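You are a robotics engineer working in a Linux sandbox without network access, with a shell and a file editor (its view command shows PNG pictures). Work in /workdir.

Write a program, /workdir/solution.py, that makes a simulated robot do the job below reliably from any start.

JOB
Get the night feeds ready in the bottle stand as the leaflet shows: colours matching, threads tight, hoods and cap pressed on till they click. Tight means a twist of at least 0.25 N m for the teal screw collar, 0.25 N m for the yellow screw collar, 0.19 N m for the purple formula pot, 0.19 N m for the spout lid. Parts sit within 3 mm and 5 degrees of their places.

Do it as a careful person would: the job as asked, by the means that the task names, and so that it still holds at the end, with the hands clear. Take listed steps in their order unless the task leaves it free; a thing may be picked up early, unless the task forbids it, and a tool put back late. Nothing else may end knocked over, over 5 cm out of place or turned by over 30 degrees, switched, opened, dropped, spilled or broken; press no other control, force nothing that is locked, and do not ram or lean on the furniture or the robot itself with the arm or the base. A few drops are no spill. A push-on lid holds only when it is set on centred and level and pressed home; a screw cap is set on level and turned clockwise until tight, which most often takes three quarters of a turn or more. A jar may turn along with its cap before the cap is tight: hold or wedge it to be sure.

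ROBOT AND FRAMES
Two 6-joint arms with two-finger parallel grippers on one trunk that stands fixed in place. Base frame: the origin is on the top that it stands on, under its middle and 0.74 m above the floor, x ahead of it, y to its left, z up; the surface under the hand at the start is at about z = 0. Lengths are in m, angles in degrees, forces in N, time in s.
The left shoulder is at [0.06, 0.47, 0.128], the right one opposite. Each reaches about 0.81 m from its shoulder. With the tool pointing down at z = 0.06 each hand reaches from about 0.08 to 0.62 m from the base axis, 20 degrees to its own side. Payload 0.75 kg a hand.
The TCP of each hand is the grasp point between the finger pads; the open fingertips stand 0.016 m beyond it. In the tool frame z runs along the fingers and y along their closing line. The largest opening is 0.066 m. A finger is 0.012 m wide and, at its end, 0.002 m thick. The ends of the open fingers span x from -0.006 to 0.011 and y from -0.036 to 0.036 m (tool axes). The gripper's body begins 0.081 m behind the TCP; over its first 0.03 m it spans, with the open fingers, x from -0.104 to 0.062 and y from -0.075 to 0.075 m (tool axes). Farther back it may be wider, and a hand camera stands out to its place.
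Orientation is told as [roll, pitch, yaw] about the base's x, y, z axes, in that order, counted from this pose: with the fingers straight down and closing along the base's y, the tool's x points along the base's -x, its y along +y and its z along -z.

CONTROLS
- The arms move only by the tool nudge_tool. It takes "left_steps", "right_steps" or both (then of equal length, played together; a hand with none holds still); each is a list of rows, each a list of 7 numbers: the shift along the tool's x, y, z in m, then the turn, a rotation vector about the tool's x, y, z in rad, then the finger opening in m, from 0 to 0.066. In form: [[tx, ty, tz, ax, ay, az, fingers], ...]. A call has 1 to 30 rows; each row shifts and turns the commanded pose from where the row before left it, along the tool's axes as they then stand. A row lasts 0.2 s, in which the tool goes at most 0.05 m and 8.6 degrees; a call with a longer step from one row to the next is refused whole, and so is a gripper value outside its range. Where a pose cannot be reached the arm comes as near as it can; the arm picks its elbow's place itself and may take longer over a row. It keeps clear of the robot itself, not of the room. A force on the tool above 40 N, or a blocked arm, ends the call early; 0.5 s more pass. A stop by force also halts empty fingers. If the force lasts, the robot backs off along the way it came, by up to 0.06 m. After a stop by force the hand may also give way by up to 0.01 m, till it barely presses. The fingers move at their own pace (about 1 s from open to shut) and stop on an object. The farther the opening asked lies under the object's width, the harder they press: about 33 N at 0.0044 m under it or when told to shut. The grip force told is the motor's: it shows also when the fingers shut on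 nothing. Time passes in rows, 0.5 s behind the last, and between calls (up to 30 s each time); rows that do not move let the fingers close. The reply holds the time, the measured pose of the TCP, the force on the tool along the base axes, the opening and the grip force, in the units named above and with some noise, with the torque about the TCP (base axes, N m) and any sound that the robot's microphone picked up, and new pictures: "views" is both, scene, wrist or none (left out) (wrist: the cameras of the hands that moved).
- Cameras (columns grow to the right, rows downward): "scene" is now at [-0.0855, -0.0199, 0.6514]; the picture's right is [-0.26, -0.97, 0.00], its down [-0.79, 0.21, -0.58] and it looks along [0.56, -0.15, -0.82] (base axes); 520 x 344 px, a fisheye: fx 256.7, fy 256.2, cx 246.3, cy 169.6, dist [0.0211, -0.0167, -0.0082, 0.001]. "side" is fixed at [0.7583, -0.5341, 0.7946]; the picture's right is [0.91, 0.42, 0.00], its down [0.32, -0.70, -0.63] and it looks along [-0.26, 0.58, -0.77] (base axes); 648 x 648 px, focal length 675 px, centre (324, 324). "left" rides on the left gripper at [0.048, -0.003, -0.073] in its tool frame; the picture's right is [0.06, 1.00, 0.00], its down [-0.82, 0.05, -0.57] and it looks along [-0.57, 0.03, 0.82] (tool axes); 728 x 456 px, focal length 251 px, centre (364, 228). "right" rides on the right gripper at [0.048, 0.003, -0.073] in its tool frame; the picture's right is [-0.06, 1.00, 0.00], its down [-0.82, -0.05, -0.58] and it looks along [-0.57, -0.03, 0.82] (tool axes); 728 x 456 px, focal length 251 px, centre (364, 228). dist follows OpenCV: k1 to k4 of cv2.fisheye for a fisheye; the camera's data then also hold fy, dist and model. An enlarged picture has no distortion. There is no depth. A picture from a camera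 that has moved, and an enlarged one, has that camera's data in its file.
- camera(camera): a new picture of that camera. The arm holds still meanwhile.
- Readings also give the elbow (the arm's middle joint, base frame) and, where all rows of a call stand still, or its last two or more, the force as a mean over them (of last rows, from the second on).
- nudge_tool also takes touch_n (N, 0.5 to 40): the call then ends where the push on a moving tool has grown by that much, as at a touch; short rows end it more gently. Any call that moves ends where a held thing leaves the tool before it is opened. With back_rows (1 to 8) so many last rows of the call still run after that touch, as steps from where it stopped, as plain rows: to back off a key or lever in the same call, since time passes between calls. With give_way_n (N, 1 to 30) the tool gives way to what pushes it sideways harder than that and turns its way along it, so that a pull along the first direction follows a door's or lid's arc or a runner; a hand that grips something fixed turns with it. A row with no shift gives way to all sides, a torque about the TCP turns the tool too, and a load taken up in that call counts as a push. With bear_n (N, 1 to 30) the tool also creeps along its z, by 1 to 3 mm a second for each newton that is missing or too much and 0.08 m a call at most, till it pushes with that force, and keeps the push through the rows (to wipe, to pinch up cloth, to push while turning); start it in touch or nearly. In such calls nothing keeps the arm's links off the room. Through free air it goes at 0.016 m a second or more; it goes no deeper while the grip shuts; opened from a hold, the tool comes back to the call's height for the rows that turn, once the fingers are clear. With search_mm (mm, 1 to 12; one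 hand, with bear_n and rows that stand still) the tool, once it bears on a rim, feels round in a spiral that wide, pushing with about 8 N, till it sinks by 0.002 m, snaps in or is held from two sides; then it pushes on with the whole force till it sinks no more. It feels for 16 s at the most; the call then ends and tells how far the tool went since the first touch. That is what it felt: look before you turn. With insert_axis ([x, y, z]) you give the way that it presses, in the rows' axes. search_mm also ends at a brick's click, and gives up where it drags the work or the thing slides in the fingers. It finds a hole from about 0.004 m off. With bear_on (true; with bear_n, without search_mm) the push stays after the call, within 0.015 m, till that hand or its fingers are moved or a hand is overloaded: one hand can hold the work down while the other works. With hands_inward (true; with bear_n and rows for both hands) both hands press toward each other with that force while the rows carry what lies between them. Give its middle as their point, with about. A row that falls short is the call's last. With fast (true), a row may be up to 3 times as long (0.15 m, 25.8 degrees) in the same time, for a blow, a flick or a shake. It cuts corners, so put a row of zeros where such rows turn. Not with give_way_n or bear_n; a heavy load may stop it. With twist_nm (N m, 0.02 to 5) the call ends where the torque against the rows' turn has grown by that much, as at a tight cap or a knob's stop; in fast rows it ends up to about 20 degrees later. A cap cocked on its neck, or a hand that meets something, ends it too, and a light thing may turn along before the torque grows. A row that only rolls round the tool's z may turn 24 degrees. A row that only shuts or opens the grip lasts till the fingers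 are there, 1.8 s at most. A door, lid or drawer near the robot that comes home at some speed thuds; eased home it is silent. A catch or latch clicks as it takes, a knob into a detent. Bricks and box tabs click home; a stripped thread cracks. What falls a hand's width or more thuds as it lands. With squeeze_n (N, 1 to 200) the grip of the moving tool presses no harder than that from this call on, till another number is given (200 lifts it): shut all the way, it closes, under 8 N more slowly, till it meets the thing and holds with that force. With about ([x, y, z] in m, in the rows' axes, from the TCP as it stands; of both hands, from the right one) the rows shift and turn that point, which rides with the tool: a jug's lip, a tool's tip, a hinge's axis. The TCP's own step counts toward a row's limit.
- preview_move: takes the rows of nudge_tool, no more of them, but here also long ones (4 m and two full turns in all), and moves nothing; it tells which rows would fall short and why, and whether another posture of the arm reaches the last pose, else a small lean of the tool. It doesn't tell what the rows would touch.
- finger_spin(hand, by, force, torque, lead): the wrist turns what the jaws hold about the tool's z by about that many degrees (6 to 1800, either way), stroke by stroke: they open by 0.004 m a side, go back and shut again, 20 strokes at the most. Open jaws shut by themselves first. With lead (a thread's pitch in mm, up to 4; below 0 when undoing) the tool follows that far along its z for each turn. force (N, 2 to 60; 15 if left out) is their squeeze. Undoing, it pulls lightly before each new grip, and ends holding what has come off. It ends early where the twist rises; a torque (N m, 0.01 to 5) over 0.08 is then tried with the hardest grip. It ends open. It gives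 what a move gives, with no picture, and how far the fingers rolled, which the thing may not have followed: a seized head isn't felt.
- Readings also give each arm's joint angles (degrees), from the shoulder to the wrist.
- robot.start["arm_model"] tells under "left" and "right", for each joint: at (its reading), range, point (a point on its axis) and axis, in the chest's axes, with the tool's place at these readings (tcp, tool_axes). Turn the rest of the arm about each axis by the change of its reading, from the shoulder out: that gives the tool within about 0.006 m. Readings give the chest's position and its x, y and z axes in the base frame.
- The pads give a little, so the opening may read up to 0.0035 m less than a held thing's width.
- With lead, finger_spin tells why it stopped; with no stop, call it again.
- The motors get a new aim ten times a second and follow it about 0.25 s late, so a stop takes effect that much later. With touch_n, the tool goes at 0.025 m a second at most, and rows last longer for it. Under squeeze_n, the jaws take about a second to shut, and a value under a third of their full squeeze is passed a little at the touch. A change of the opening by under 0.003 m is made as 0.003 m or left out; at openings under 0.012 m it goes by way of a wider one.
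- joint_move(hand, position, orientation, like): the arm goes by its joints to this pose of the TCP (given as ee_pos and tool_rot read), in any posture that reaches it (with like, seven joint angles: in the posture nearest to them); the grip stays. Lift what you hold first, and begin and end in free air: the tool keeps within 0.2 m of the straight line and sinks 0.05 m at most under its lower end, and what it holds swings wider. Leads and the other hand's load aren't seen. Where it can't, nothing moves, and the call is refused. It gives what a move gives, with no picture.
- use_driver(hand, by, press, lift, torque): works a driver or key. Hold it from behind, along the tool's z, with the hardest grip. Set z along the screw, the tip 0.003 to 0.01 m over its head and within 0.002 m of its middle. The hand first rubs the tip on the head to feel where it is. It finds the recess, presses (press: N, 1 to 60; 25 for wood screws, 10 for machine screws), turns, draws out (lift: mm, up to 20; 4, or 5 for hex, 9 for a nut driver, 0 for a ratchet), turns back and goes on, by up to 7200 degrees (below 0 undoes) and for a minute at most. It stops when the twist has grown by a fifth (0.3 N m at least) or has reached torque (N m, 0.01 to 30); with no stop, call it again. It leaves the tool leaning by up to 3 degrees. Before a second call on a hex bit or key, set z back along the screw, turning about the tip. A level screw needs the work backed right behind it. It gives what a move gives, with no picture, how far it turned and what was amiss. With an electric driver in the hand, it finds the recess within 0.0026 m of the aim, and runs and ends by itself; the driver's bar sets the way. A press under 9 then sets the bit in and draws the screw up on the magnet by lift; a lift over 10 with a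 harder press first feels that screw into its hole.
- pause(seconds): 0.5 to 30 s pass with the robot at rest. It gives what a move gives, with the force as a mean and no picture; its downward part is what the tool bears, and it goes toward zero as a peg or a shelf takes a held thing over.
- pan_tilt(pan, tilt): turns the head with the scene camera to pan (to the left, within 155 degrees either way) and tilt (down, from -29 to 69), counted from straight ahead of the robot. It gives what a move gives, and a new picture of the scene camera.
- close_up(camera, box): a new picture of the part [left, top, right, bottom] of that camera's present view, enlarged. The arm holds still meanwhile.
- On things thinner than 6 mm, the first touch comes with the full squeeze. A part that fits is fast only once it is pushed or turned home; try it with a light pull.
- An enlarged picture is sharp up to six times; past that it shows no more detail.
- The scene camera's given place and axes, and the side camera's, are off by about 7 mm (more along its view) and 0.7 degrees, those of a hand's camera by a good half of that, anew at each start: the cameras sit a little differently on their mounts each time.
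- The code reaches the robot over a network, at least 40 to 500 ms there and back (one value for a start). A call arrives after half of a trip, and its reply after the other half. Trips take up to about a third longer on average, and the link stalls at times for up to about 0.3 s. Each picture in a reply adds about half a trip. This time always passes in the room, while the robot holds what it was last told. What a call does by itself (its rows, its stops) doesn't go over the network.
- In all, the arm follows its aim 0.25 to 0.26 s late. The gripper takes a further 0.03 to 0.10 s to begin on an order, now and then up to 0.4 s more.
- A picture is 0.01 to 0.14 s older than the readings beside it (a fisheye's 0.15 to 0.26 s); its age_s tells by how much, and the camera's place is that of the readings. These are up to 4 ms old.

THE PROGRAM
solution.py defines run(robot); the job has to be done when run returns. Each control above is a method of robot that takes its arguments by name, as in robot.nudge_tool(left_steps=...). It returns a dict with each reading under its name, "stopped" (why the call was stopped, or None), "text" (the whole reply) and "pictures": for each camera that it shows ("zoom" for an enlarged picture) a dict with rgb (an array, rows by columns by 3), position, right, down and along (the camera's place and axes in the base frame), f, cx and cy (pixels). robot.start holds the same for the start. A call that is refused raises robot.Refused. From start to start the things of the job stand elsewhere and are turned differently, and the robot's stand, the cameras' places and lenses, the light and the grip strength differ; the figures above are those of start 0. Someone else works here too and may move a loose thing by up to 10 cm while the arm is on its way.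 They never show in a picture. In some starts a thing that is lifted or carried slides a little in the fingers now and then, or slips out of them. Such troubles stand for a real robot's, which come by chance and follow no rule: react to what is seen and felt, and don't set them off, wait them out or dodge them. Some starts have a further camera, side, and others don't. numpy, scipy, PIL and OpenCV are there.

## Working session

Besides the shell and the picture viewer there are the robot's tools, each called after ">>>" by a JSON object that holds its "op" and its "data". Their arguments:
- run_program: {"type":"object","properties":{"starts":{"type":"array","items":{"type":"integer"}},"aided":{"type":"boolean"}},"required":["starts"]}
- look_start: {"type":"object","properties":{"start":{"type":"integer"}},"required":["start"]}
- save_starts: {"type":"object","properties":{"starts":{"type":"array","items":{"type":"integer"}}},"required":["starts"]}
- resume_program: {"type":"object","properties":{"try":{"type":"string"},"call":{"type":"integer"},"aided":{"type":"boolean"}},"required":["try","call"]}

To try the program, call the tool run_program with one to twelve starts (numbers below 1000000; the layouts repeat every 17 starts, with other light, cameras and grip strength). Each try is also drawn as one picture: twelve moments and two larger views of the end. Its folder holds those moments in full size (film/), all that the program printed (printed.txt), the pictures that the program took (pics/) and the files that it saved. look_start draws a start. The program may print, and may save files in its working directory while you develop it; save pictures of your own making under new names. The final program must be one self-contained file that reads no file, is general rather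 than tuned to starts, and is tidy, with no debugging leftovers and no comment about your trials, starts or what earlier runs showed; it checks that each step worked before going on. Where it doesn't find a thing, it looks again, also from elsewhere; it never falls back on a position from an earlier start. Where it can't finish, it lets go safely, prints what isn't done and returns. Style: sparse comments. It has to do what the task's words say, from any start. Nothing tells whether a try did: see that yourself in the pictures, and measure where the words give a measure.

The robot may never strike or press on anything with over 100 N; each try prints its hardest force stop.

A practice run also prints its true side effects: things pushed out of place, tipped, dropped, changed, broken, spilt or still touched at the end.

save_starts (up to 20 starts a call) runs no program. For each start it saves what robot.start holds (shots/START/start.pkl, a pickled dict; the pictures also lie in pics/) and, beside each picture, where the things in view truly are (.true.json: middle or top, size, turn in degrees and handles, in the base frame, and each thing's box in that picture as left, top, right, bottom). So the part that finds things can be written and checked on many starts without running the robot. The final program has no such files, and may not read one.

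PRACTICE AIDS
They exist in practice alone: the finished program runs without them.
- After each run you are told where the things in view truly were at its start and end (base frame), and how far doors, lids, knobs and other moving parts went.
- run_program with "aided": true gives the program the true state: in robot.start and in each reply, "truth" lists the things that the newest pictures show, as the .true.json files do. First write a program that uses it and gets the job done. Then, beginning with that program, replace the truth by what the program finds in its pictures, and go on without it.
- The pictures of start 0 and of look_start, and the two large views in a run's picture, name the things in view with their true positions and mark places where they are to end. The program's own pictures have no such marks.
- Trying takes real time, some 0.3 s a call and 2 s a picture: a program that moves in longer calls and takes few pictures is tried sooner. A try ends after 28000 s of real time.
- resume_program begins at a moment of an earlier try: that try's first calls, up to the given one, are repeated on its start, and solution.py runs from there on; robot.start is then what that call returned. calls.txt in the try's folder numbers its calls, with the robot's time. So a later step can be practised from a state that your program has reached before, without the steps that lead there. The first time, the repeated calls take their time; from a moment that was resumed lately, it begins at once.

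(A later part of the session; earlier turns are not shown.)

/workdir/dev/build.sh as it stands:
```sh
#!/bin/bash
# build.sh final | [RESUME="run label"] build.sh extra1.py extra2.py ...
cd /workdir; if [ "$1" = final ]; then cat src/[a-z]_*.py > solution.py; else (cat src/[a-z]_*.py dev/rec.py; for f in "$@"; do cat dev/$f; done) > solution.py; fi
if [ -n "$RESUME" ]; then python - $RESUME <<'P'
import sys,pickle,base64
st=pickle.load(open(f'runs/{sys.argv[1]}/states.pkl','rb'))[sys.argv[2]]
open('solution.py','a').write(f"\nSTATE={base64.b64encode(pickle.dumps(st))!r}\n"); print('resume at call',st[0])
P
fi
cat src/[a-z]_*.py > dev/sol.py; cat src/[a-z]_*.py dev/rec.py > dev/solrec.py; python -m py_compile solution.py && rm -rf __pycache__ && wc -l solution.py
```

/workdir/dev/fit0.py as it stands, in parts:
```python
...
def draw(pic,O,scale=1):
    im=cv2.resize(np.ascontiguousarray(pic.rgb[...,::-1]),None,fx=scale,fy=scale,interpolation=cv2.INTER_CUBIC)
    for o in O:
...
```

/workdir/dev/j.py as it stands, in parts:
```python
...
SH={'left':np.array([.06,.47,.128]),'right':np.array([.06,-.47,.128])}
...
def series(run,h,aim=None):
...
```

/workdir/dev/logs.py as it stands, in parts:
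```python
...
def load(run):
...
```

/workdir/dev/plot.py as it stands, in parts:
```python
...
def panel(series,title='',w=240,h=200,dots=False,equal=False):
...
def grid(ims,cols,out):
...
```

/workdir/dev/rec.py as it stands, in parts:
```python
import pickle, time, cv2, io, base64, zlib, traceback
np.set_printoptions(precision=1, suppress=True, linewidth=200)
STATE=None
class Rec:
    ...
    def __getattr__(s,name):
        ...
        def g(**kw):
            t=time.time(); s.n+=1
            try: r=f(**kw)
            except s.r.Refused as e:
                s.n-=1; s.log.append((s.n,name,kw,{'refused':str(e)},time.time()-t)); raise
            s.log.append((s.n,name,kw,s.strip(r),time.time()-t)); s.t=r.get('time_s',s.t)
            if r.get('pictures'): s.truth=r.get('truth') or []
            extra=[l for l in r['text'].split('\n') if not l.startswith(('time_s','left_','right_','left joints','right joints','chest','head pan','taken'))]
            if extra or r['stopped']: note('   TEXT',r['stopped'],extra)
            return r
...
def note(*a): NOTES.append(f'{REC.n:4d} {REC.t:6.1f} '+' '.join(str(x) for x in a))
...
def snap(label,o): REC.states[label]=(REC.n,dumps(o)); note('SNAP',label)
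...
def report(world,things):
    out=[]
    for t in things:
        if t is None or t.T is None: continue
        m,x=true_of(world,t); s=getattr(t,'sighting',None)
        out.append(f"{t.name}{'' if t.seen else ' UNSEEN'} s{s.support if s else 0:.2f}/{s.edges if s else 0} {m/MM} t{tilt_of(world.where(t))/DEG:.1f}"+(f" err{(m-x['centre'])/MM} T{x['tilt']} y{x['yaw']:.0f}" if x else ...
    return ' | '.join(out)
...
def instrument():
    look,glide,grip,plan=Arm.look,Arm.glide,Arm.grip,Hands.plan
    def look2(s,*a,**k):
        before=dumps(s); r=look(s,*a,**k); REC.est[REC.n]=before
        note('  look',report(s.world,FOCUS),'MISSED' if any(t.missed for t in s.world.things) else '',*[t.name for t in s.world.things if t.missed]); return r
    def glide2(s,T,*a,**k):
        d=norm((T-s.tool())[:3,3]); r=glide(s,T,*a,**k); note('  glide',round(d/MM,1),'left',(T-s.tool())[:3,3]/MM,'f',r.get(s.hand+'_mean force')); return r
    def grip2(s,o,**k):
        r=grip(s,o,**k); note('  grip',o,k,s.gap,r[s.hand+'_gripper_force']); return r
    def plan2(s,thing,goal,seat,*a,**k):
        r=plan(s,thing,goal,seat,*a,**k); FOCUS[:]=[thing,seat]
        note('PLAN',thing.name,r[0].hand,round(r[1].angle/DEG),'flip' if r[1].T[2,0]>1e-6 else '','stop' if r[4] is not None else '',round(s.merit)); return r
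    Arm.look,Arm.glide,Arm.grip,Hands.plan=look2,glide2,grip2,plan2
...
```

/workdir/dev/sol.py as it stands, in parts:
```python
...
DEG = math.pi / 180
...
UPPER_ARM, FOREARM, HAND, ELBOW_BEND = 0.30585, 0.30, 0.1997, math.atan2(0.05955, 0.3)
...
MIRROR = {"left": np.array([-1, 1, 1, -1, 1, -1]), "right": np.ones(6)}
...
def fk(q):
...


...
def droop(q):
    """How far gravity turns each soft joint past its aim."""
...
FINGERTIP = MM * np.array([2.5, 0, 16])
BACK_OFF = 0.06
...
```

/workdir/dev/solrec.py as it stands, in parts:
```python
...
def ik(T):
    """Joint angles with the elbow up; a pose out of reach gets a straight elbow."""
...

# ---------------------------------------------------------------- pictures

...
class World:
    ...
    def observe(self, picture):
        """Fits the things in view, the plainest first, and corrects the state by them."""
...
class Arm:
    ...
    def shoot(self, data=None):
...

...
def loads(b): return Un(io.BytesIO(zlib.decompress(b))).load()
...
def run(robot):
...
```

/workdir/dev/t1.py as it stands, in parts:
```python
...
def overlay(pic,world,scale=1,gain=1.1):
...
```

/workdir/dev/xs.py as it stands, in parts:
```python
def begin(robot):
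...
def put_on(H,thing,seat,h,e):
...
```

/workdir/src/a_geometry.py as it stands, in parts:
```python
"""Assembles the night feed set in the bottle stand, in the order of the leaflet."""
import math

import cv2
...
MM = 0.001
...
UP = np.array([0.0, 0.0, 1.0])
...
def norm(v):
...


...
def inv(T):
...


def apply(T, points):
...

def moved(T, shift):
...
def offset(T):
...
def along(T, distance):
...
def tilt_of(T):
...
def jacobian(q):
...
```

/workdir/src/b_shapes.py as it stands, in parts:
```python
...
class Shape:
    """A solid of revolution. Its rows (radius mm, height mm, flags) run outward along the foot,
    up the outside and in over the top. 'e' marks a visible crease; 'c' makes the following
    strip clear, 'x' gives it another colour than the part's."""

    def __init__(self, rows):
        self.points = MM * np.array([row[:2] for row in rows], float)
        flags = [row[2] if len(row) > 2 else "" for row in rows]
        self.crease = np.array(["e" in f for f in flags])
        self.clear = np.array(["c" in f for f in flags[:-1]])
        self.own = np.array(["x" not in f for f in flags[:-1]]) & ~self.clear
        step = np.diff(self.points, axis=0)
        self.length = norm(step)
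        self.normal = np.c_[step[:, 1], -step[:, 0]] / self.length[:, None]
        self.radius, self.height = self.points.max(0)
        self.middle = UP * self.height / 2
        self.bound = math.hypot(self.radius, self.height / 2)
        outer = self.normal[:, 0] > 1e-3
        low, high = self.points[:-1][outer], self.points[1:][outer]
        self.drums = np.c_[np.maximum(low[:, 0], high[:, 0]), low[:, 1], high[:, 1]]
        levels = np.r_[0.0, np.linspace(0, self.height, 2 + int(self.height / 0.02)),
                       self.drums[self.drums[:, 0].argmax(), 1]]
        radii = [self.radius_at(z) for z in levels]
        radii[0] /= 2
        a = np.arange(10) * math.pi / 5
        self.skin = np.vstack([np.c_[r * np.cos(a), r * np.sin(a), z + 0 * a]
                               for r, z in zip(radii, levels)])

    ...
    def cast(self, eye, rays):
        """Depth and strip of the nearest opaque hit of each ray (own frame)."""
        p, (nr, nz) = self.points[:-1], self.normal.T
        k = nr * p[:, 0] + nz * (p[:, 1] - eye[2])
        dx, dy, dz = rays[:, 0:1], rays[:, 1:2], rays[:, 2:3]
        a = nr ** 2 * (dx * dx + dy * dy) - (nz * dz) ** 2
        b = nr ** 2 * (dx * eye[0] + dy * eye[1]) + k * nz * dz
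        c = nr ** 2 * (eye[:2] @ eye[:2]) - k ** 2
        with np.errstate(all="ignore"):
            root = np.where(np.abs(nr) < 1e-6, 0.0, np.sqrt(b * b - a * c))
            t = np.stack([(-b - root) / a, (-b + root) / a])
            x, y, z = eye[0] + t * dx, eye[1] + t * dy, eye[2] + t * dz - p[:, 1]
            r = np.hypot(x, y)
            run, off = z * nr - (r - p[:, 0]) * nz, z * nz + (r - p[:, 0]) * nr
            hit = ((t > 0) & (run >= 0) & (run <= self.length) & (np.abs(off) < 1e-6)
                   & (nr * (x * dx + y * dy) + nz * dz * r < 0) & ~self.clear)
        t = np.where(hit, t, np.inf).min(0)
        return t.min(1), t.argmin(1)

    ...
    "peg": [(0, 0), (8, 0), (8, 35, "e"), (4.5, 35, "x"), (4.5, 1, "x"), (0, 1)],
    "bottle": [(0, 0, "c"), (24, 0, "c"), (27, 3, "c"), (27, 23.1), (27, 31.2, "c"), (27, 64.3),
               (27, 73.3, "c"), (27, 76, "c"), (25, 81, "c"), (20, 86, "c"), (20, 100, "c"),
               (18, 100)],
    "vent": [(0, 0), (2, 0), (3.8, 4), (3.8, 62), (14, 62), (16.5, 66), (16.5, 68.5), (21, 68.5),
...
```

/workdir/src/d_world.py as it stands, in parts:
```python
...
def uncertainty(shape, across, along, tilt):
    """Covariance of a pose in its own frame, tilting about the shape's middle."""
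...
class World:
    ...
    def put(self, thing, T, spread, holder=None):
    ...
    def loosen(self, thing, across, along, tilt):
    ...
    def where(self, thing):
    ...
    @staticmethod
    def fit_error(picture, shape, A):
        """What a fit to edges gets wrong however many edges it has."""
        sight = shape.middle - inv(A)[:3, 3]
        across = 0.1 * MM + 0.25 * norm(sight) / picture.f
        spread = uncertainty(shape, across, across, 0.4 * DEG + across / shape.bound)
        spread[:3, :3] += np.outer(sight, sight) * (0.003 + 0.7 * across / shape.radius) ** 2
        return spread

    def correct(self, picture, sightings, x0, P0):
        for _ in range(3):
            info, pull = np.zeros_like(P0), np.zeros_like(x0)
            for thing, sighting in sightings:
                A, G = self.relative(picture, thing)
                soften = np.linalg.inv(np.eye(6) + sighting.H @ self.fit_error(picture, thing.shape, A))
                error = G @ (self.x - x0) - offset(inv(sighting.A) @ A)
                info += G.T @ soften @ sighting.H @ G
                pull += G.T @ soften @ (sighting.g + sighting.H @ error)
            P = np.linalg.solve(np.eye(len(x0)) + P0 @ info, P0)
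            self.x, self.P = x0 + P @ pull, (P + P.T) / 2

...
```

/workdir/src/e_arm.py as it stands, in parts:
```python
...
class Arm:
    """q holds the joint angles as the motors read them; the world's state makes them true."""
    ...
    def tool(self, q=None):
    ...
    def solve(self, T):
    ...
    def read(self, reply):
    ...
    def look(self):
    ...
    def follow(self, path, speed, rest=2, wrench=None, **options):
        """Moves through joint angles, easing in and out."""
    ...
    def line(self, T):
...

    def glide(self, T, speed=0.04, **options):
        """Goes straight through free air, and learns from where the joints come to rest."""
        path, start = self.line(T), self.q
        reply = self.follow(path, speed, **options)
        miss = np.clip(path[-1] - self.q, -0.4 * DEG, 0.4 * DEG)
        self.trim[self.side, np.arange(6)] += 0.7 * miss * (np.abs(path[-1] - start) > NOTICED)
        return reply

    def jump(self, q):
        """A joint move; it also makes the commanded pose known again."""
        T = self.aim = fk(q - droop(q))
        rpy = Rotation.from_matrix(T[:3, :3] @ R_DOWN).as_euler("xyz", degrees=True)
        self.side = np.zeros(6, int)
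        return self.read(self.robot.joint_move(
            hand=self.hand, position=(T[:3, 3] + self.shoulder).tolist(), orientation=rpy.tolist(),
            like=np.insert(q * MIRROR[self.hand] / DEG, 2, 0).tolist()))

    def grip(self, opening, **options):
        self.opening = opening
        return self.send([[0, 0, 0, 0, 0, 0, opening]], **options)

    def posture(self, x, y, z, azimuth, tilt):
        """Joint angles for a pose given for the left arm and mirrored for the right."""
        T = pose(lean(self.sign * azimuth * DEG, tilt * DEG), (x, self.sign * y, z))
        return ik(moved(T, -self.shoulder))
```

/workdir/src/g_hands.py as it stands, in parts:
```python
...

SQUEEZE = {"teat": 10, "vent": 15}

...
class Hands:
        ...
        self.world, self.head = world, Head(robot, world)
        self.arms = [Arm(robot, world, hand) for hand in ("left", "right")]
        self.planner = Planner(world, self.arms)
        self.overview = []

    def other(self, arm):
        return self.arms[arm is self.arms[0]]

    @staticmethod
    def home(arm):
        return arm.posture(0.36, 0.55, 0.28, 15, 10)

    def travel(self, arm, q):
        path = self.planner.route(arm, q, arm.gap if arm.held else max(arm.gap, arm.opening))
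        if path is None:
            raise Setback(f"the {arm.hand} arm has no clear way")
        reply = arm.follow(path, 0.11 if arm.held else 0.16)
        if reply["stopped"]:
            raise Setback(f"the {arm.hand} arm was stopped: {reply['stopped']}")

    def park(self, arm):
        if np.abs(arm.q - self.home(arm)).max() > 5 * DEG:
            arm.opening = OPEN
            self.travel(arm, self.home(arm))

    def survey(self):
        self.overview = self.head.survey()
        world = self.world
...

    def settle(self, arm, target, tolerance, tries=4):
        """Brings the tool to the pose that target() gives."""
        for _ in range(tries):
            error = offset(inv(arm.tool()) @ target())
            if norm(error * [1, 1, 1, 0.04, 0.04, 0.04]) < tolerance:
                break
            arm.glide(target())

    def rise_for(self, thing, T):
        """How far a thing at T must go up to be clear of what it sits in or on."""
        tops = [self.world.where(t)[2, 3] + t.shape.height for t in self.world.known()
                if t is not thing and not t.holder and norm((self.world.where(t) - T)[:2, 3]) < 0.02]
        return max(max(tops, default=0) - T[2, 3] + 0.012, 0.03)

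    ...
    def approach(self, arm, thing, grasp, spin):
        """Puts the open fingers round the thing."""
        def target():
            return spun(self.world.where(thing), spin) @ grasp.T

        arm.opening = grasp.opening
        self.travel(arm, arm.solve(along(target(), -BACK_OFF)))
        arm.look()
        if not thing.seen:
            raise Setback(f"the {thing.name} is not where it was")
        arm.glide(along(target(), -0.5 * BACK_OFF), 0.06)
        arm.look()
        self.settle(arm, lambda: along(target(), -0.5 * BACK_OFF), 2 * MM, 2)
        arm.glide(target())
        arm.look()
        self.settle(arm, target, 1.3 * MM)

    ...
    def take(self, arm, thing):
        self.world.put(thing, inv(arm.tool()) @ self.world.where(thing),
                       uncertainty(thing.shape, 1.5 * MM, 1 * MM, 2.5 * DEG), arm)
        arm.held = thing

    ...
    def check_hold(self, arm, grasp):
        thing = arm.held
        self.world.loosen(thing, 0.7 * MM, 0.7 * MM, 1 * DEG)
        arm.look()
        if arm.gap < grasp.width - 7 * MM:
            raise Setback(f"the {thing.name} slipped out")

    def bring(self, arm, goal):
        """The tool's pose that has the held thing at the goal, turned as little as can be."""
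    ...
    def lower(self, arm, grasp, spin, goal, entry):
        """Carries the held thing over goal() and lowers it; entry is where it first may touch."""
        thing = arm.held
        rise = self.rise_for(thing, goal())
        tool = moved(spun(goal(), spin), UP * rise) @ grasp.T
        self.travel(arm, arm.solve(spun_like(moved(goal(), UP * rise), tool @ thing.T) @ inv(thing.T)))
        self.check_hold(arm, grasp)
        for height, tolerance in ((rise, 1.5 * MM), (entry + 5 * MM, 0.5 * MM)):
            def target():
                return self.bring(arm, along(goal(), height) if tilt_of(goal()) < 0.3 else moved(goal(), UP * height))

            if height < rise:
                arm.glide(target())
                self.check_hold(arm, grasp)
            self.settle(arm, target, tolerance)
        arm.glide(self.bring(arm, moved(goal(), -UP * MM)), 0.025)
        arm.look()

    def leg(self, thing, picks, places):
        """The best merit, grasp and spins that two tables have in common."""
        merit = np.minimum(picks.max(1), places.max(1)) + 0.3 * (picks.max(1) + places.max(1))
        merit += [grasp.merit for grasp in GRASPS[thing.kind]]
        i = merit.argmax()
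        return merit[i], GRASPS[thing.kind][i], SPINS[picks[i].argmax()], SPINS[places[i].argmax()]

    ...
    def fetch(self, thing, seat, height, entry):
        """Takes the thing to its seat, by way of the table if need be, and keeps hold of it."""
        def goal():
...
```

```bash
cd /workdir && cut -c6-190 runs/013_start15/notes.txt | sed 's/  */ /g'
```

```text
 11.1 J [-0.22 -0.8 -0.12 -0.04 -0.29 -0.2 ] [-0.8 1.7]
 12.4 zero [-0.21 -0.73 -0.2 -0.04 -0.17 -0.19] [-0.7 1.8]
 13.8 zero [-0.2 -0.83 0.03 -0.04 -0.31 -0.17] [-1. 1.3]
 15.1 zero [-0.19 -0.76 -0.07 -0.05 -0.18 -0.16] [-1.1 1.4]
 16.4 zero [-0.2 -0.65 -0.27 -0.04 -0.09 -0.17] [-1. 1.4]
 17.8 zero [-0.19 -0.68 -0.16 -0.05 -0.17 -0.16] [-1.3 1.1]
 19.1 zero [-0.16 -0.72 -0.01 -0.06 -0.17 -0.13] [-1.4 1.2]
 21.3 Jflip [-0.14 0.45 0.01 -0.07 -0.17 -0.1 ] [6.1 0. ]
 23.5 Jflip [-0.16 -0.62 -0.21 -0.05 0.22 -0.13] [-8.5 -2.1]
 25.7 Jflip [-0.16 0.57 -0.24 0. 0.37 -0.23] [ 3.8 -0.9]
 27.8 Jflip [-0.08 -0.77 0.03 -0.11 -0.27 -0.04] [1.9 3.2]
 30.1 Jflip [-0.1 0.41 0.05 0.02 -0.17 -0.11] [9.5 1.9]
 32.2 Jflip [-0.12 -0.67 0.03 0.04 0.33 -0.12] [-10.6 -3.1]
 34.4 Jstep [-0.2 -0.66 -0.04 -0.12 0.04 -0.26] [-4.7 -0.5]
 36.5 Jstep [-0.2 -0.66 0.1 -0.26 0.05 -0.22] [-3.3 0. ]
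 38.7 Jstep [-0.24 -0.65 0.09 -0.21 -0.31 -0.25] [5.5 3.8]
 40.9 Jstep [-0.25 -0.67 0.06 -0.1 0.18 -0.14] [-6.4 -1.1]
 43.1 Jstep [-0.17 -0.79 0.23 -0.29 -0.13 -0.03] [-3.7 -0.1]
 45.2 Jstep [-0.09 -0.71 -0.17 -0.35 0.12 0.04] [-3.7 0.3]
 47.4 Jstep [-0.2 -0.82 -0.11 -0.55 -0.17 -0.01] [2.5 3.7]
 49.6 Jstep [-0.11 -0.67 -0.08 -0.49 -0.12 0.02] [2.6 2.7]
 51.7 J0 [-0.11 -0.57 -0.21 -0.48 0.01 0.03] [2.1 2.7]
 53.1 give [-0.19 -0.66 -0.17 -0.33 0.19 -0.13] [-5.4 -0.2]
 54.4 give [-0.11 -0.8 -0.08 -0.52 -0.22 -0.02] [3.1 3.2]
 55.7 give [-0.21 -0.79 -0.23 -0.37 -0.15 -0.19] [0.8 2.6]
 57.1 give [-0.26 -0.88 0.16 -0.18 -0.43 -0.27] [2.5 3.2]
 58.4 give [-0.32 -0.92 -0.04 -0.06 -0.36 -0.39] [0.3 2.5]
 59.7 give [-0.27 -0.91 0.08 -0.17 -0.15 -0.29] [-4.4 0.2]
 61.1 give [-0.34 -0.83 0.01 -0.02 -0.13 -0.42] [-5.2 -0.2]
 62.5 give [-0.31 -0.9 0.18 -0.17 -0.61 -0.39] [3.8 3.8]
 63.8 give [-0.27 -1.04 0.37 -0.12 -0.74 -0.3 ] [0.3 2.3]
 65.9 J0 [-0.26 -0.94 0.28 -0.07 -0.64 -0.39] [0.5 2.4]
 67.2 touch [-0.26 -0.7 0.15 -0.22 0.19 -0.26] [-8.8 -2. ]
 68.6 touch [-0.26 -0.83 0.16 -0.3 -0.27 -0.19] [-1.6 1.5]
 69.9 touch [-0.31 -0.85 -0.02 -0.15 -0.04 -0.29] [-3.2 0.7]
 71.3 touch [-0.39 -0.79 -0.1 -0.05 -0.11 -0.32] [-3.5 0.8]
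 72.6 touch [-0.22 -0.81 0.16 -0.29 -0.53 -0.19] [4.3 3.6]
 73.9 touch [-0.3 -0.9 0.3 -0.12 -0.55 -0.33] [0.4 1.9]
 75.3 touch [-0.28 -1.05 0.38 0.05 -0.68 -0.31] [-1.7 1.7]
 76.7 touch [-0.23 -0.68 0.15 -0.1 0.12 -0.29] [-7.2 -1.1]
 78.0 touch [-0.15 -0.78 0.07 -0.08 -0.1 -0.16] [-2.2 1.1]
 80.2 J0 [-0.14 -0.77 0.12 -0.08 -0.16 -0.15] [-2.2 1. ]
 81.6 fast [-0.21 -0.83 0.15 -0.23 -0.38 -0.27] [3.5 3. ]
 82.9 fast [-0.27 -0.85 0.21 -0.16 -0.3 -0.34] [-5.1 -0.1]
 84.2 fast [-0.36 -0.78 -0.09 0.01 -0.07 -0.45] [-5.1 0.1]
 85.6 fast [-0.33 -0.86 0.28 -0.16 -0.61 -0.5 ] [3.8 2.9]
 86.9 fast [-0.38 -0.96 0.29 -0.04 -0.52 -0.49] [-3.1 1.1]
 88.2 fast [-0.36 -0.55 -0.08 -0.02 0.34 -0.34] [-9.4 -2.2]
 89.6 fast [-0.4 -0.61 -0.18 -0.04 -0.17 -0.44] [1.9 2. ]
 90.9 fast [-0.36 -0.72 -0.22 0.07 -0.23 -0.43] [0.6 1.8]
 92.3 fast [-0.31 -0.75 -0.27 -0.07 -0.02 -0.39] [-2. 1.6]
 94.4 J0 [-0.3 -0.66 -0.35 -0.07 0.07 -0.36] [-3.3 0.9]
 95.7 twist [-0.22 -0.87 -0.05 -0.17 -0.5 -0.4 ] [2.6 3.3]
 97.1 twist [-0.29 -0.6 -0.29 -0.33 -0.08 -0.42] [-0.3 2.3]
 98.4 twist [-0.38 -0.72 -0.35 -0.17 -0.09 -0.56] [-2. 1.4]
 99.8 twist [-0.33 -0.85 -0.15 -0.11 0.03 -0.48] [-1. 1.7]
 101.1 twist [-0.37 -0.9 -0.17 0.03 -0.2 -0.58] [0.9 2.9]
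 102.5 twist [-0.25 -0.68 -0.11 -0.07 -0.07 -0.47] [-3.8 0.8]
 103.8 twist [-0.35 -0.87 -0. 0.06 -0.29 -0.53] [-0.9 2.2]
 105.2 twist [-0.18 -0.76 -0.16 -0.19 -0.02 -0.31] [-1.4 1.5]
 106.5 twist [-0.27 -0.85 -0.22 -0.04 -0.18 -0.45] [0.8 3.3]
```

```bash
cd /workdir/dev && cat > j3.py <<'E'
from j import *
from plot import *
import sys
def full(run,h):
    log=pickle.load(open(f'/workdir/runs/{run}/log.pkl','rb')); R={l[0]:l for l in log}; S=series(run,h)
    for s in S:
        r=R[s['n']][3]; s['name']=R[s['n']][1]; s['qj']=np.delete(r[h+'_joint angles'],2)*MIRROR[h]*DEG; e=r[h+'_elbow']-SH[h]
        s['qe']=np.array([math.atan2(e[1],e[0]),math.atan2(math.hypot(e[0],e[1]),e[2])-ELBOW_BEND])
    return S
if __name__=='__main__':
    P=[]
    for run in('012_start15','013_start15'):
        S=[s for s in full(run,'right') if s['mean']][1:]; n=np.arange(len(S)); c0=S[0]['aim']+droop(S[0]['q'])
        for j in range(6):
            ser=[(n,[(s['aim'][j]+droop(s['q'])[j]-c0[j])/DEG for s in S]),(n,[(s['qj'][j]-c0[j])/DEG for s in S])]
            if j<2: ser.append((n,[(s['qe'][j]-c0[j])/DEG for s in S]))
            if run[2]=='3': ser=[(n,np.array(y)-np.array(ser[0][1])) for _,y in ser]
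            P.append(panel(ser,f'q{j}',w=480,h=190))
        P.append(panel([(n,[s['f'][k] for s in S]) for k in(0,2)],'f',w=480,h=190))
        P.append(panel([(n,[(fk(s['qj'])-fk(s['aim']+droop(s['q'])))[k,3]*1e3 for s in S]) for k in range(3)],'tcp err',w=480,h=190))
    grid([P[i+8*k] for i in range(8) for k in(0,1)],2,'m.png')
E
python j3.py
```

```text
(no output)
```

View /workdir/dev/m.png

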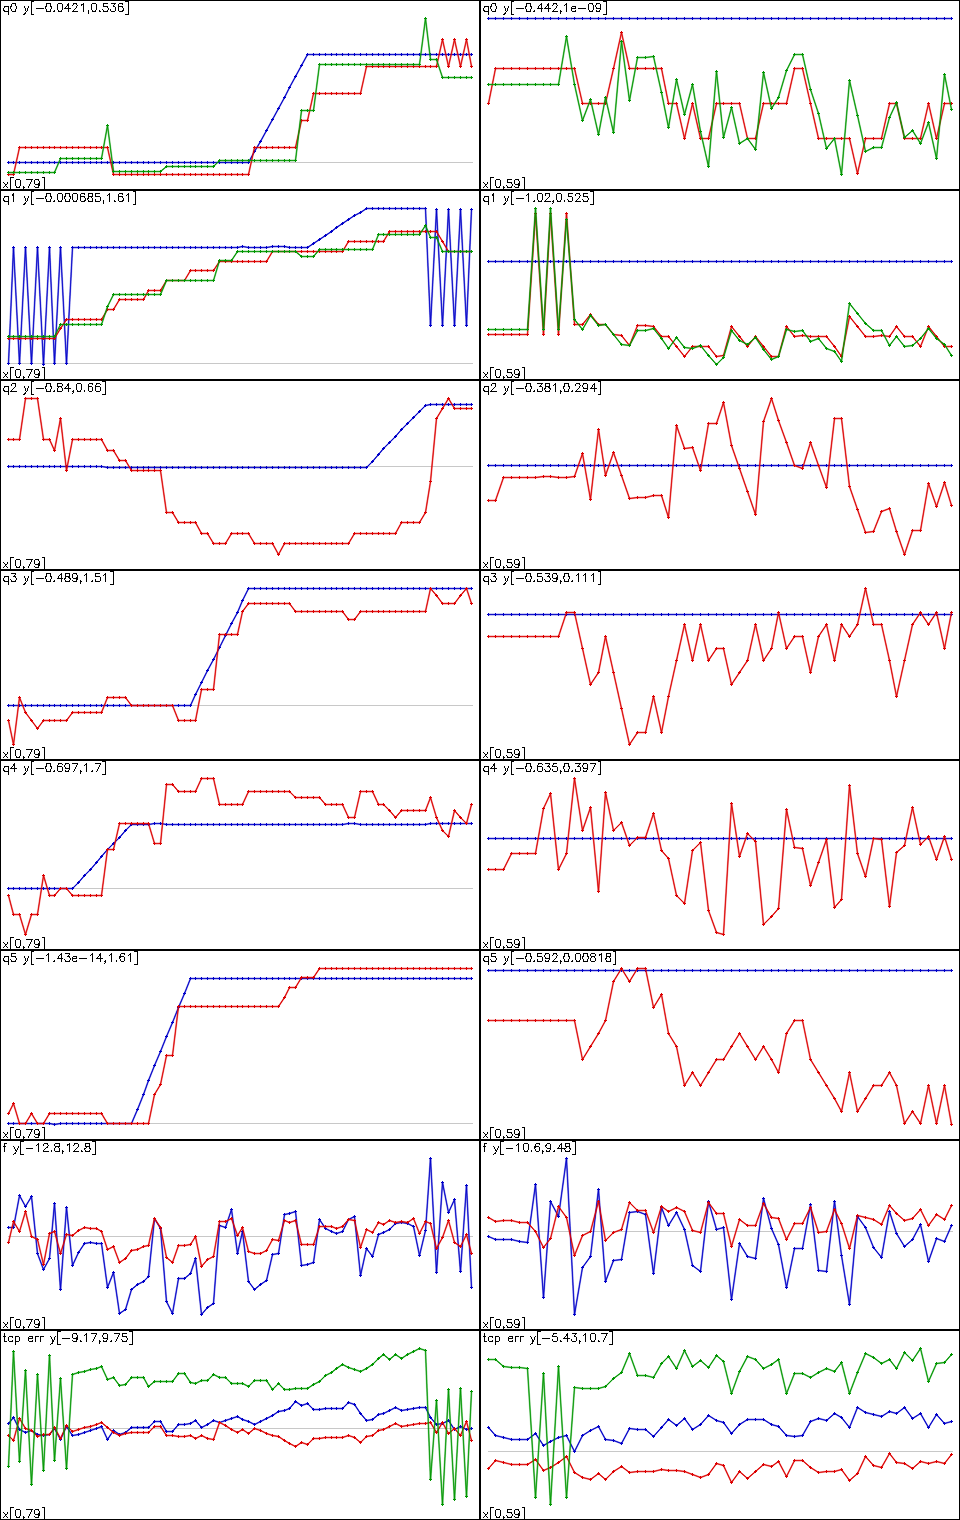

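```bash
cd /workdir/dev
cat > v.py <<'E'
import sys,pickle,solrec as S
from solrec import *
from t1 import overlay
from plot import grid
def load_look(run,n,cache={}):
    if run not in cache: cache[run]=({l[0]:l for l in pickle.load(open(f'/workdir/runs/{run}/log.pkl','rb')) if 'refused' not in l[3]},pickle.load(open(f'/workdir/runs/{run}/est.pkl','rb')))
    log,est=cache[run]; arm=loads(est[n]); r=log[n][3]; d=dict(r['pictures'][arm.hand]); d['rgb']=cv2.imdecode(d['rgb'],1)
    class R: truth=r.get('truth') or []; n=0; t=0
    S.REC=R; return arm,d
def looks(run): return sorted(pickle.load(open(f'/workdir/runs/{run}/est.pkl','rb')))
if __name__=='__main__':
    a=sys.argv[1:]; crop=[x for x in a if ',' in x]; raw='raw' in a; ims=[]
    box=[int(v) for v in crop[0].split(',')] if crop else (200,40,530,330)
    for x in a:
        if 'start' in x: run=x
        elif x.isdigit():
            arm,d=load_look(run,int(x)); p=arm.shoot(d); arm.world.observe(p); k=660/(box[2]-box[0])
            im=overlay(p,arm.world,k) if not raw else cv2.resize(np.clip(p.image[...,::-1]*1.1,0,255).astype(np.uint8),None,fx=k,fy=k,interpolation=cv2.INTER_CUBIC)
            im=im[int(box[1]*k):int(box[3]*k),int(box[0]*k):int(box[2]*k)].copy(); cv2.putText(im,x,(5,20),0,.7,(255,255,255),2); ims.append(im)
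    grid(ims,2,'m.png')
E
python v.py 011_start32 83 92 62 29
```

```text
(no output)
```

View /workdir/dev/m.png

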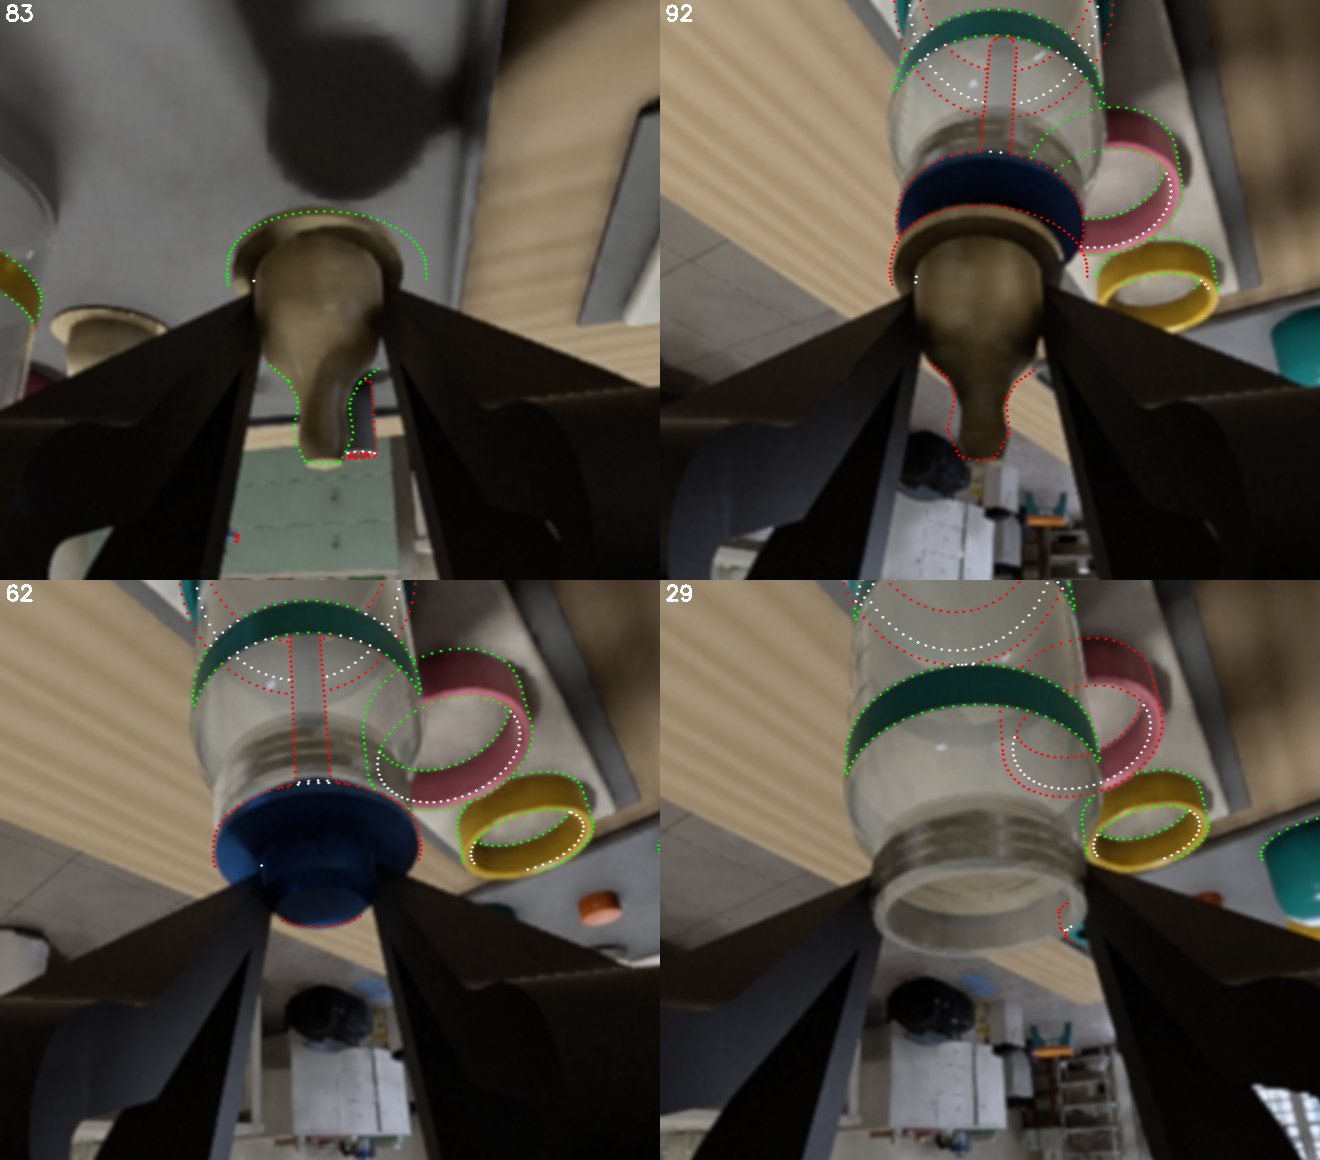

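```bash
cd /workdir && python - <<'E'
def sub(p,a,b,n=1):
    s=open(p).read(); assert s.count(a)>=1,(p,a); open(p,'w').write(s.replace(a,b))
p='src/b_shapes.py'
sub(p,'''up the outside and in over the top. 'e' marks a visible crease; 'c' makes the following
    strip clear, 'x' gives it another colour than the part's."""''','''up the outside and in over the top. 'e' marks a visible crease; 'x' gives the following
    strip another colour than the part's."""''')
sub(p,'''        self.clear = np.array(["c" in f for f in flags[:-1]])
        self.own = np.array(["x" not in f for f in flags[:-1]]) & ~self.clear''','''        self.own = np.array(["x" not in f for f in flags[:-1]])''')
sub(p," & ~self.clear)",")")
sub(p,"nearest opaque hit","nearest hit")
sub(p,'''[(0, 0, "c"), (24, 0, "c"), (27, 3, "c"), (27, 23.1), (27, 31.2, "c"), (27, 64.3),
               (27, 73.3, "c"), (27, 76, "c"), (25, 81, "c"), (20, 86, "c"), (20, 100, "c"),
               (18, 100)]''','''[(0, 0, "x"), (24, 0, "x"), (27, 3, "x"), (27, 23.1), (27, 31.2, "x"), (27, 64.3),
               (27, 73.3, "x"), (27, 76, "x"), (25, 81, "x"), (20, 86, "x"), (20, 100, "x"),
               (18, 100, "x"), (18, 86, "x"), (0, 3)]''')
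p='src/d_world.py'
sub(p,'''    def fit_error(picture, shape, A):
        """What a fit to edges gets wrong however many edges it has."""
''','''    def fit_error(picture, thing, A):
        """What a fit to edges gets wrong however many edges it has. A gripped teat is squashed."""
        shape, squashed = thing.shape, thing.kind == "teat" and thing.holder is not None
''')
sub(p,"across = 0.1 * MM + 0.25 * norm(sight) / picture.f","across = (0.8 if squashed else 0.1) * MM + 0.25 * norm(sight) / picture.f")
sub(p,"self.fit_error(picture, thing.shape, A)","self.fit_error(picture, thing, A)")
p='src/e_arm.py'
s=open(p).read(); a=s.index('    def glide('); b=s.index('    def jump(')
s=s[:a]+'''    def glide(self, T, speed=0.04, **options):
        """Goes straight through free air, and learns from where the joints come to rest."""
        path, start = self.line(T), self.q
        reply = self.follow(path, speed, **options)
        miss = np.clip(path[-1] - self.q, -0.4 * DEG, 0.4 * DEG)
        slid = self.side * (self.q - start) > 0.4 * DEG
        self.trim[self.side, np.arange(6)] += [0.5, 0.5, 0.5, 0.3, 0.2, 0.3] * miss * slid
        self.trim *= 0.95
        return reply

    def miss(self, T, point, slack):
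        """Shift and turn that take the tool to T, at a point of the base frame, in units of slack."""
        change = T @ inv(self.tool())
        return np.r_[apply(change, point[None])[0] - point, offset(change)[3:]] / slack

    def trim_to(self, T, point, slack):
        """A small correction, which leaves the sticky big joints alone where the wrist can do it."""
        J, miss = jacobian(self.q), self.miss(T, point, slack)
        J[:3] += np.cross(J[3:].T, point - self.tool()[:3, 3]).T
        J, options = J / slack[:, None], []
        for free in itertools.product((0, 1), (0, 1), (0, 1), (1,), (1,), (1,)):
            A = J * free
            step = np.linalg.solve(A.T @ A + np.eye(6) / (4 * DEG) ** 2, A.T @ miss)
            effort = np.where(step * self.side > 0, 0.5, 1.5) @ (np.array(free) * [0.5, 1, 1, 0, 0, 0])
            options.append((((miss - A @ step) ** 2).sum() + effort, step))
        step = min(options, key=lambda option: option[0])[1]
        self.side[step == 0] = 0
        return self.follow([self.q + step], 0.03)

'''+s[b:]
open(p,'w').write(s)
sub('src/a_geometry.py','import math\n','import itertools\nimport math\n')
p='src/g_hands.py'
s=open(p).read(); a=s.index('    def settle('); b=s.index('    def rise_for(')
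s=s[:a]+'''    @staticmethod
    def settle(arm, T, point, across, up, tries=4):
        """Brings the tool to T, so that the point is right within these distances."""
        slack = np.array([across, across, up, 1.5 * DEG, 1.5 * DEG, 4 * DEG])
        carried = apply(inv(arm.tool()), point[None])
        for _ in range(tries):
            point = apply(arm.tool(), carried)[0]
            if norm(arm.miss(T, point, slack)) < 1.2:
                break
            arm.trim_to(T, point, 0.6 * slack)

'''+s[b:]
s=s.replace('''        self.settle(arm, lambda: along(target(), -0.5 * BACK_OFF), 2 * MM, 2)
        arm.glide(target())
        arm.look()
        self.settle(arm, target, 1.3 * MM)''','''        self.settle(arm, along(target(), -0.5 * BACK_OFF), arm.tool()[:3, 3], 2.5 * MM, 4 * MM, 2)
        arm.glide(target())
        arm.look()
        self.settle(arm, target(), arm.tool()[:3, 3], 1.5 * MM, 1.3 * MM)''')
s=s.replace('''        self.world.put(thing, inv(arm.tool()) @ self.world.where(thing),
                       uncertainty(thing.shape, 1.5 * MM, 1 * MM, 2.5 * DEG), arm)''','''        T = inv(arm.tool()) @ self.world.where(thing)
        across = T[:3, 3] + T[:3, 2] * ((FINGERTIP - T[:3, 3]) @ T[:3, 2])
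        self.world.put(thing, moved(T, across * [0, -1, 0]), uncertainty(thing.shape, 0.5 * MM, 0.5 * MM, 1.5 * DEG), arm)''')
s=s.replace("self.world.loosen(thing, 0.7 * MM, 0.7 * MM, 1 * DEG)","self.world.loosen(thing, 0.3 * MM, 0.3 * MM, 0.7 * DEG)")
a=s.index('        for height, tolerance in'); b=s.index('    def leg(')
s=s[:a]+'''        for height, across in ((rise, 2.5 * MM), (entry + 6 * MM, 0.8 * MM)):
            if height < rise:
                arm.glide(self.bring(arm, moved(goal(), UP * height)))
                self.check_hold(arm, grasp)
            self.settle(arm, self.bring(arm, moved(goal(), UP * height)), self.world.where(thing)[:3, 3], across, 3 * MM)
        arm.glide(self.bring(arm, moved(goal(), -UP * 2 * MM)), 0.025)
        arm.look()

'''+s[b:]
s=s.replace('SQUEEZE = {"teat": 10,','SQUEEZE = {"teat": 3,')
s=s.replace("if arm.gap < grasp.width - 7 * MM:","if arm.gap < 0.6 * grasp.width:")
open(p,'w').write(s)
p='dev/rec.py'
sub(p,"    Arm.look,Arm.glide","""    trim=Arm.trim_to
    def trim2(s,T,point,slack):
        a=s.miss(T,point,slack)*slack; c=apply(inv(s.tool()),point[None]); r=trim(s,T,point,slack); b=s.miss(T,apply(s.tool(),c)[0],slack)*slack
        note('  trim',a[:3]/MM,a[3:]/DEG,'->',b[:3]/MM,b[3:]/DEG,s.side); return r
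    Arm.trim_to=trim2
    Arm.look,Arm.glide""")
sub(p,"if extra or r['stopped']:","if name!='close_up' and (extra or r['stopped']):")
sub(p,"""f"{t.name}{'' if t.seen else ' UNSEEN'} s{s.support if s else 0:.2f}/{s.edges if s else 0} {m/MM} t{tilt_of(world.where(t))/DEG:.1f}"+(f" err{(m-x['centre'])/MM} T{x['tilt']} y{x['yaw']:.0f}" if x else ''))""",
"""f"{t.name.split()[-1]}{'' if t.seen else ' UNSEEN'} s{s.support if s else 0:.2f}/{s.edges if s else 0} t{tilt_of(world.where(t))/DEG:.1f}"+(f" true{[round(v*1000) for v in x['centre']]} err{(m-x['centre'])/MM} T{x['tilt']} y{x['yaw']:.0f}" if x else f" {m/MM}"))""")
sub(p,"np.set_printoptions(precision=1, suppress=True, linewidth=200)","np.set_printoptions(precision=1, suppress=True, linewidth=200, formatter={'float':lambda v:f'{v:.1f}'})")
sub(p,"""'f',r.get(s.hand+'_mean force'))""","""'f',np.array(r.get(s.hand+'_mean force',r[s.hand+'_ft_force'])))""")
E
cat > dev/x2.py <<'E'
def main(robot):
    H,D=begin(robot); snap('begun',(H,D))
    put_on(H,D['teal bottle'],D['teal ring'],0,.0196); snap('bottle',(H,D))
    put_on(H,D['vent'][0],D['teal bottle'],.0315,.0065); snap('vent',(H,D))
    put_on(H,D['teat'][0],D['vent'][0],.071,.01); snap('teat',(H,D))
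    arm,g=H.fetch(D['teal collar'],D['teal bottle'],.091,.014); snap('collar',(H,D,arm,g))
E
dev/build.sh xs.py x2.py
```

```text
1483 solution.py
```

>>> {"op": "run_program", "data": {"starts": [15,32], "aided": true}}

```text
start 15: the program ran to its end; ended at 210 s after 121 calls; force stops 0; side effects: feed teal collar is still touched; picture: runs/014_start15/film.png
truly, at the start (base frame, m): bottle stand middle [0.529, 0.058, 0.018], turned 90.0 degrees; teal feeding bottle middle [0.432, -0.312, 0.054], turned 82.0 degrees; vent tube middle [0.598, -0.254, 0.045], turned -8.0 degrees; silicone teat middle [0.52, -0.243, 0.024], turned -8.0 degrees; yellow feeding bottle middle [0.443, -0.232, 0.054], turned 122.0 degrees; vent tube middle [0.609, -0.174, 0.045], turned -8.0 degrees; silicone teat middle [0.469, -0.144, 0.024], turned -69.0 degrees; pink formula pot middle [0.548, -0.328, 0.025], turned 82.0 degrees; teal screw collar middle [0.604, 0.264, 0.014], turned 3.0 degrees; teal bottle hood middle [0.448, 0.256, 0.031], turned 3.0 degrees; yellow screw collar middle [0.6, 0.344, 0.014], turned 3.0 degrees; yellow bottle hood middle [0.444, 0.336, 0.031], turned 3.0 degrees; purple formula pot middle [0.448, 0.416, 0.029], turned 93.0 degrees; spout lid middle [0.557, 0.422, 0.023], turned 93.0 degrees; spout cap middle [0.524, 0.3, 0.012], turned 3.0 degrees; night feed leaflet middle [0.182, -0.045, 0.133], turned 96.0 degrees
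truly, at the end (base frame, m): bottle stand middle [0.529, 0.058, 0.018], turned 90.0 degrees; teal feeding bottle middle [0.529, -0.028, 0.062], turned 119.0 degrees; vent tube middle [0.598, -0.254, 0.045], turned -8.0 degrees; silicone teat middle [0.52, -0.243, 0.024], turned -8.0 degrees; yellow feeding bottle middle [0.443, -0.232, 0.054], turned 122.0 degrees; vent tube middle [0.529, -0.028, 0.085], turned 14.0 degrees; silicone teat middle [0.529, -0.027, 0.134], turned 3.0 degrees; pink formula pot middle [0.548, -0.328, 0.025], turned 82.0 degrees; teal screw collar middle [0.529, -0.028, 0.116], turned 9.0 degrees; teal bottle hood middle [0.448, 0.256, 0.031], turned 3.0 degrees; yellow screw collar middle [0.6, 0.344, 0.014], turned 3.0 degrees; yellow bottle hood middle [0.444, 0.336, 0.031], turned 3.0 degrees; purple formula pot middle [0.448, 0.416, 0.029], turned 93.0 degrees; spout lid middle [0.557, 0.422, 0.023], turned 93.0 degrees; spout cap middle [0.524, 0.3, 0.012], turned 3.0 degrees; silicone mat middle [0.529, 0.058, 0.002], turned 90.0 degrees

start 32: the program ran to its end; ended at 41 s after 20 calls; force stops 0; side effects: none; picture: runs/014_start32/film.png
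truly, at the start (base frame, m): bottle stand middle [0.529, 0.058, 0.018], turned 90.0 degrees; teal feeding bottle middle [0.432, -0.312, 0.054], turned 82.0 degrees; vent tube middle [0.598, -0.254, 0.045], turned -8.0 degrees; silicone teat middle [0.52, -0.243, 0.024], turned -8.0 degrees; yellow feeding bottle middle [0.443, -0.232, 0.054], turned 122.0 degrees; vent tube middle [0.609, -0.174, 0.045], turned -8.0 degrees; silicone teat middle [0.469, -0.144, 0.024], turned -69.0 degrees; pink formula pot middle [0.548, -0.328, 0.025], turned 82.0 degrees; teal screw collar middle [0.604, 0.264, 0.014], turned 3.0 degrees; teal bottle hood middle [0.448, 0.256, 0.031], turned 3.0 degrees; yellow screw collar middle [0.6, 0.344, 0.014], turned 3.0 degrees; yellow bottle hood middle [0.444, 0.336, 0.031], turned 3.0 degrees; purple formula pot middle [0.448, 0.416, 0.029], turned 93.0 degrees; spout lid middle [0.557, 0.422, 0.023], turned 93.0 degrees; spout cap middle [0.524, 0.3, 0.012], turned 3.0 degrees; night feed leaflet middle [0.182, -0.045, 0.133], turned 96.0 degrees
truly, at the end (base frame, m): bottle stand middle [0.529, 0.058, 0.018], turned 90.0 degrees; teal feeding bottle middle [0.458, -0.294, 0.054], turned 81.0 degrees; vent tube middle [0.598, -0.254, 0.045], turned -8.0 degrees; silicone teat middle [0.52, -0.243, 0.024], turned -8.0 degrees; yellow feeding bottle middle [0.443, -0.232, 0.054], turned 122.0 degrees; vent tube middle [0.608, -0.174, 0.045], turned -8.0 degrees; silicone teat middle [0.469, -0.144, 0.024], turned -69.0 degrees; pink formula pot middle [0.548, -0.328, 0.025], turned 82.0 degrees; teal screw collar middle [0.604, 0.264, 0.014], turned 3.0 degrees; teal bottle hood middle [0.448, 0.256, 0.031], turned 3.0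 degrees; yellow screw collar middle [0.6, 0.344, 0.014], turned 3.0 degrees; yellow bottle hood middle [0.444, 0.336, 0.031], turned 3.0 degrees; purple formula pot middle [0.448, 0.416, 0.029], turned 93.0 degrees; spout lid middle [0.557, 0.422, 0.023], turned 93.0 degrees; spout cap middle [0.524, 0.3, 0.012], turned 3.0 degrees; bottle drying tray middle [0.52, -0.243, 0.02], turned 82.0 degrees
^^^^^^^^^^^^^^^^^^^^^^^^^^^^
  File "solution.py", line 1477, in put_on
    arm,g=H.fetch(thing,seat,h,e); H.let_go(arm,g); thing.seat=seat; H.withdraw(arm)
          ~~~~~~~^^^^^^^^^^^^^^^^
  File "solution.py", line 1377, in fetch
    self.pick(arm, thing, grasp, first)
    ~~~~~~~~~^^^^^^^^^^^^^^^^^^^^^^^^^^
  File "solution.py", line 1283, in pick
    self.approach(arm, thing, grasp, spin)
    ~~~~~~~~~~~~~^^^^^^^^^^^^^^^^^^^^^^^^^
  File "solution.py", line 1262, in approach
    raise Setback(f"the {thing.name} is not where it was")
<run_path>.Setback: the teal bottle is not where it was
```

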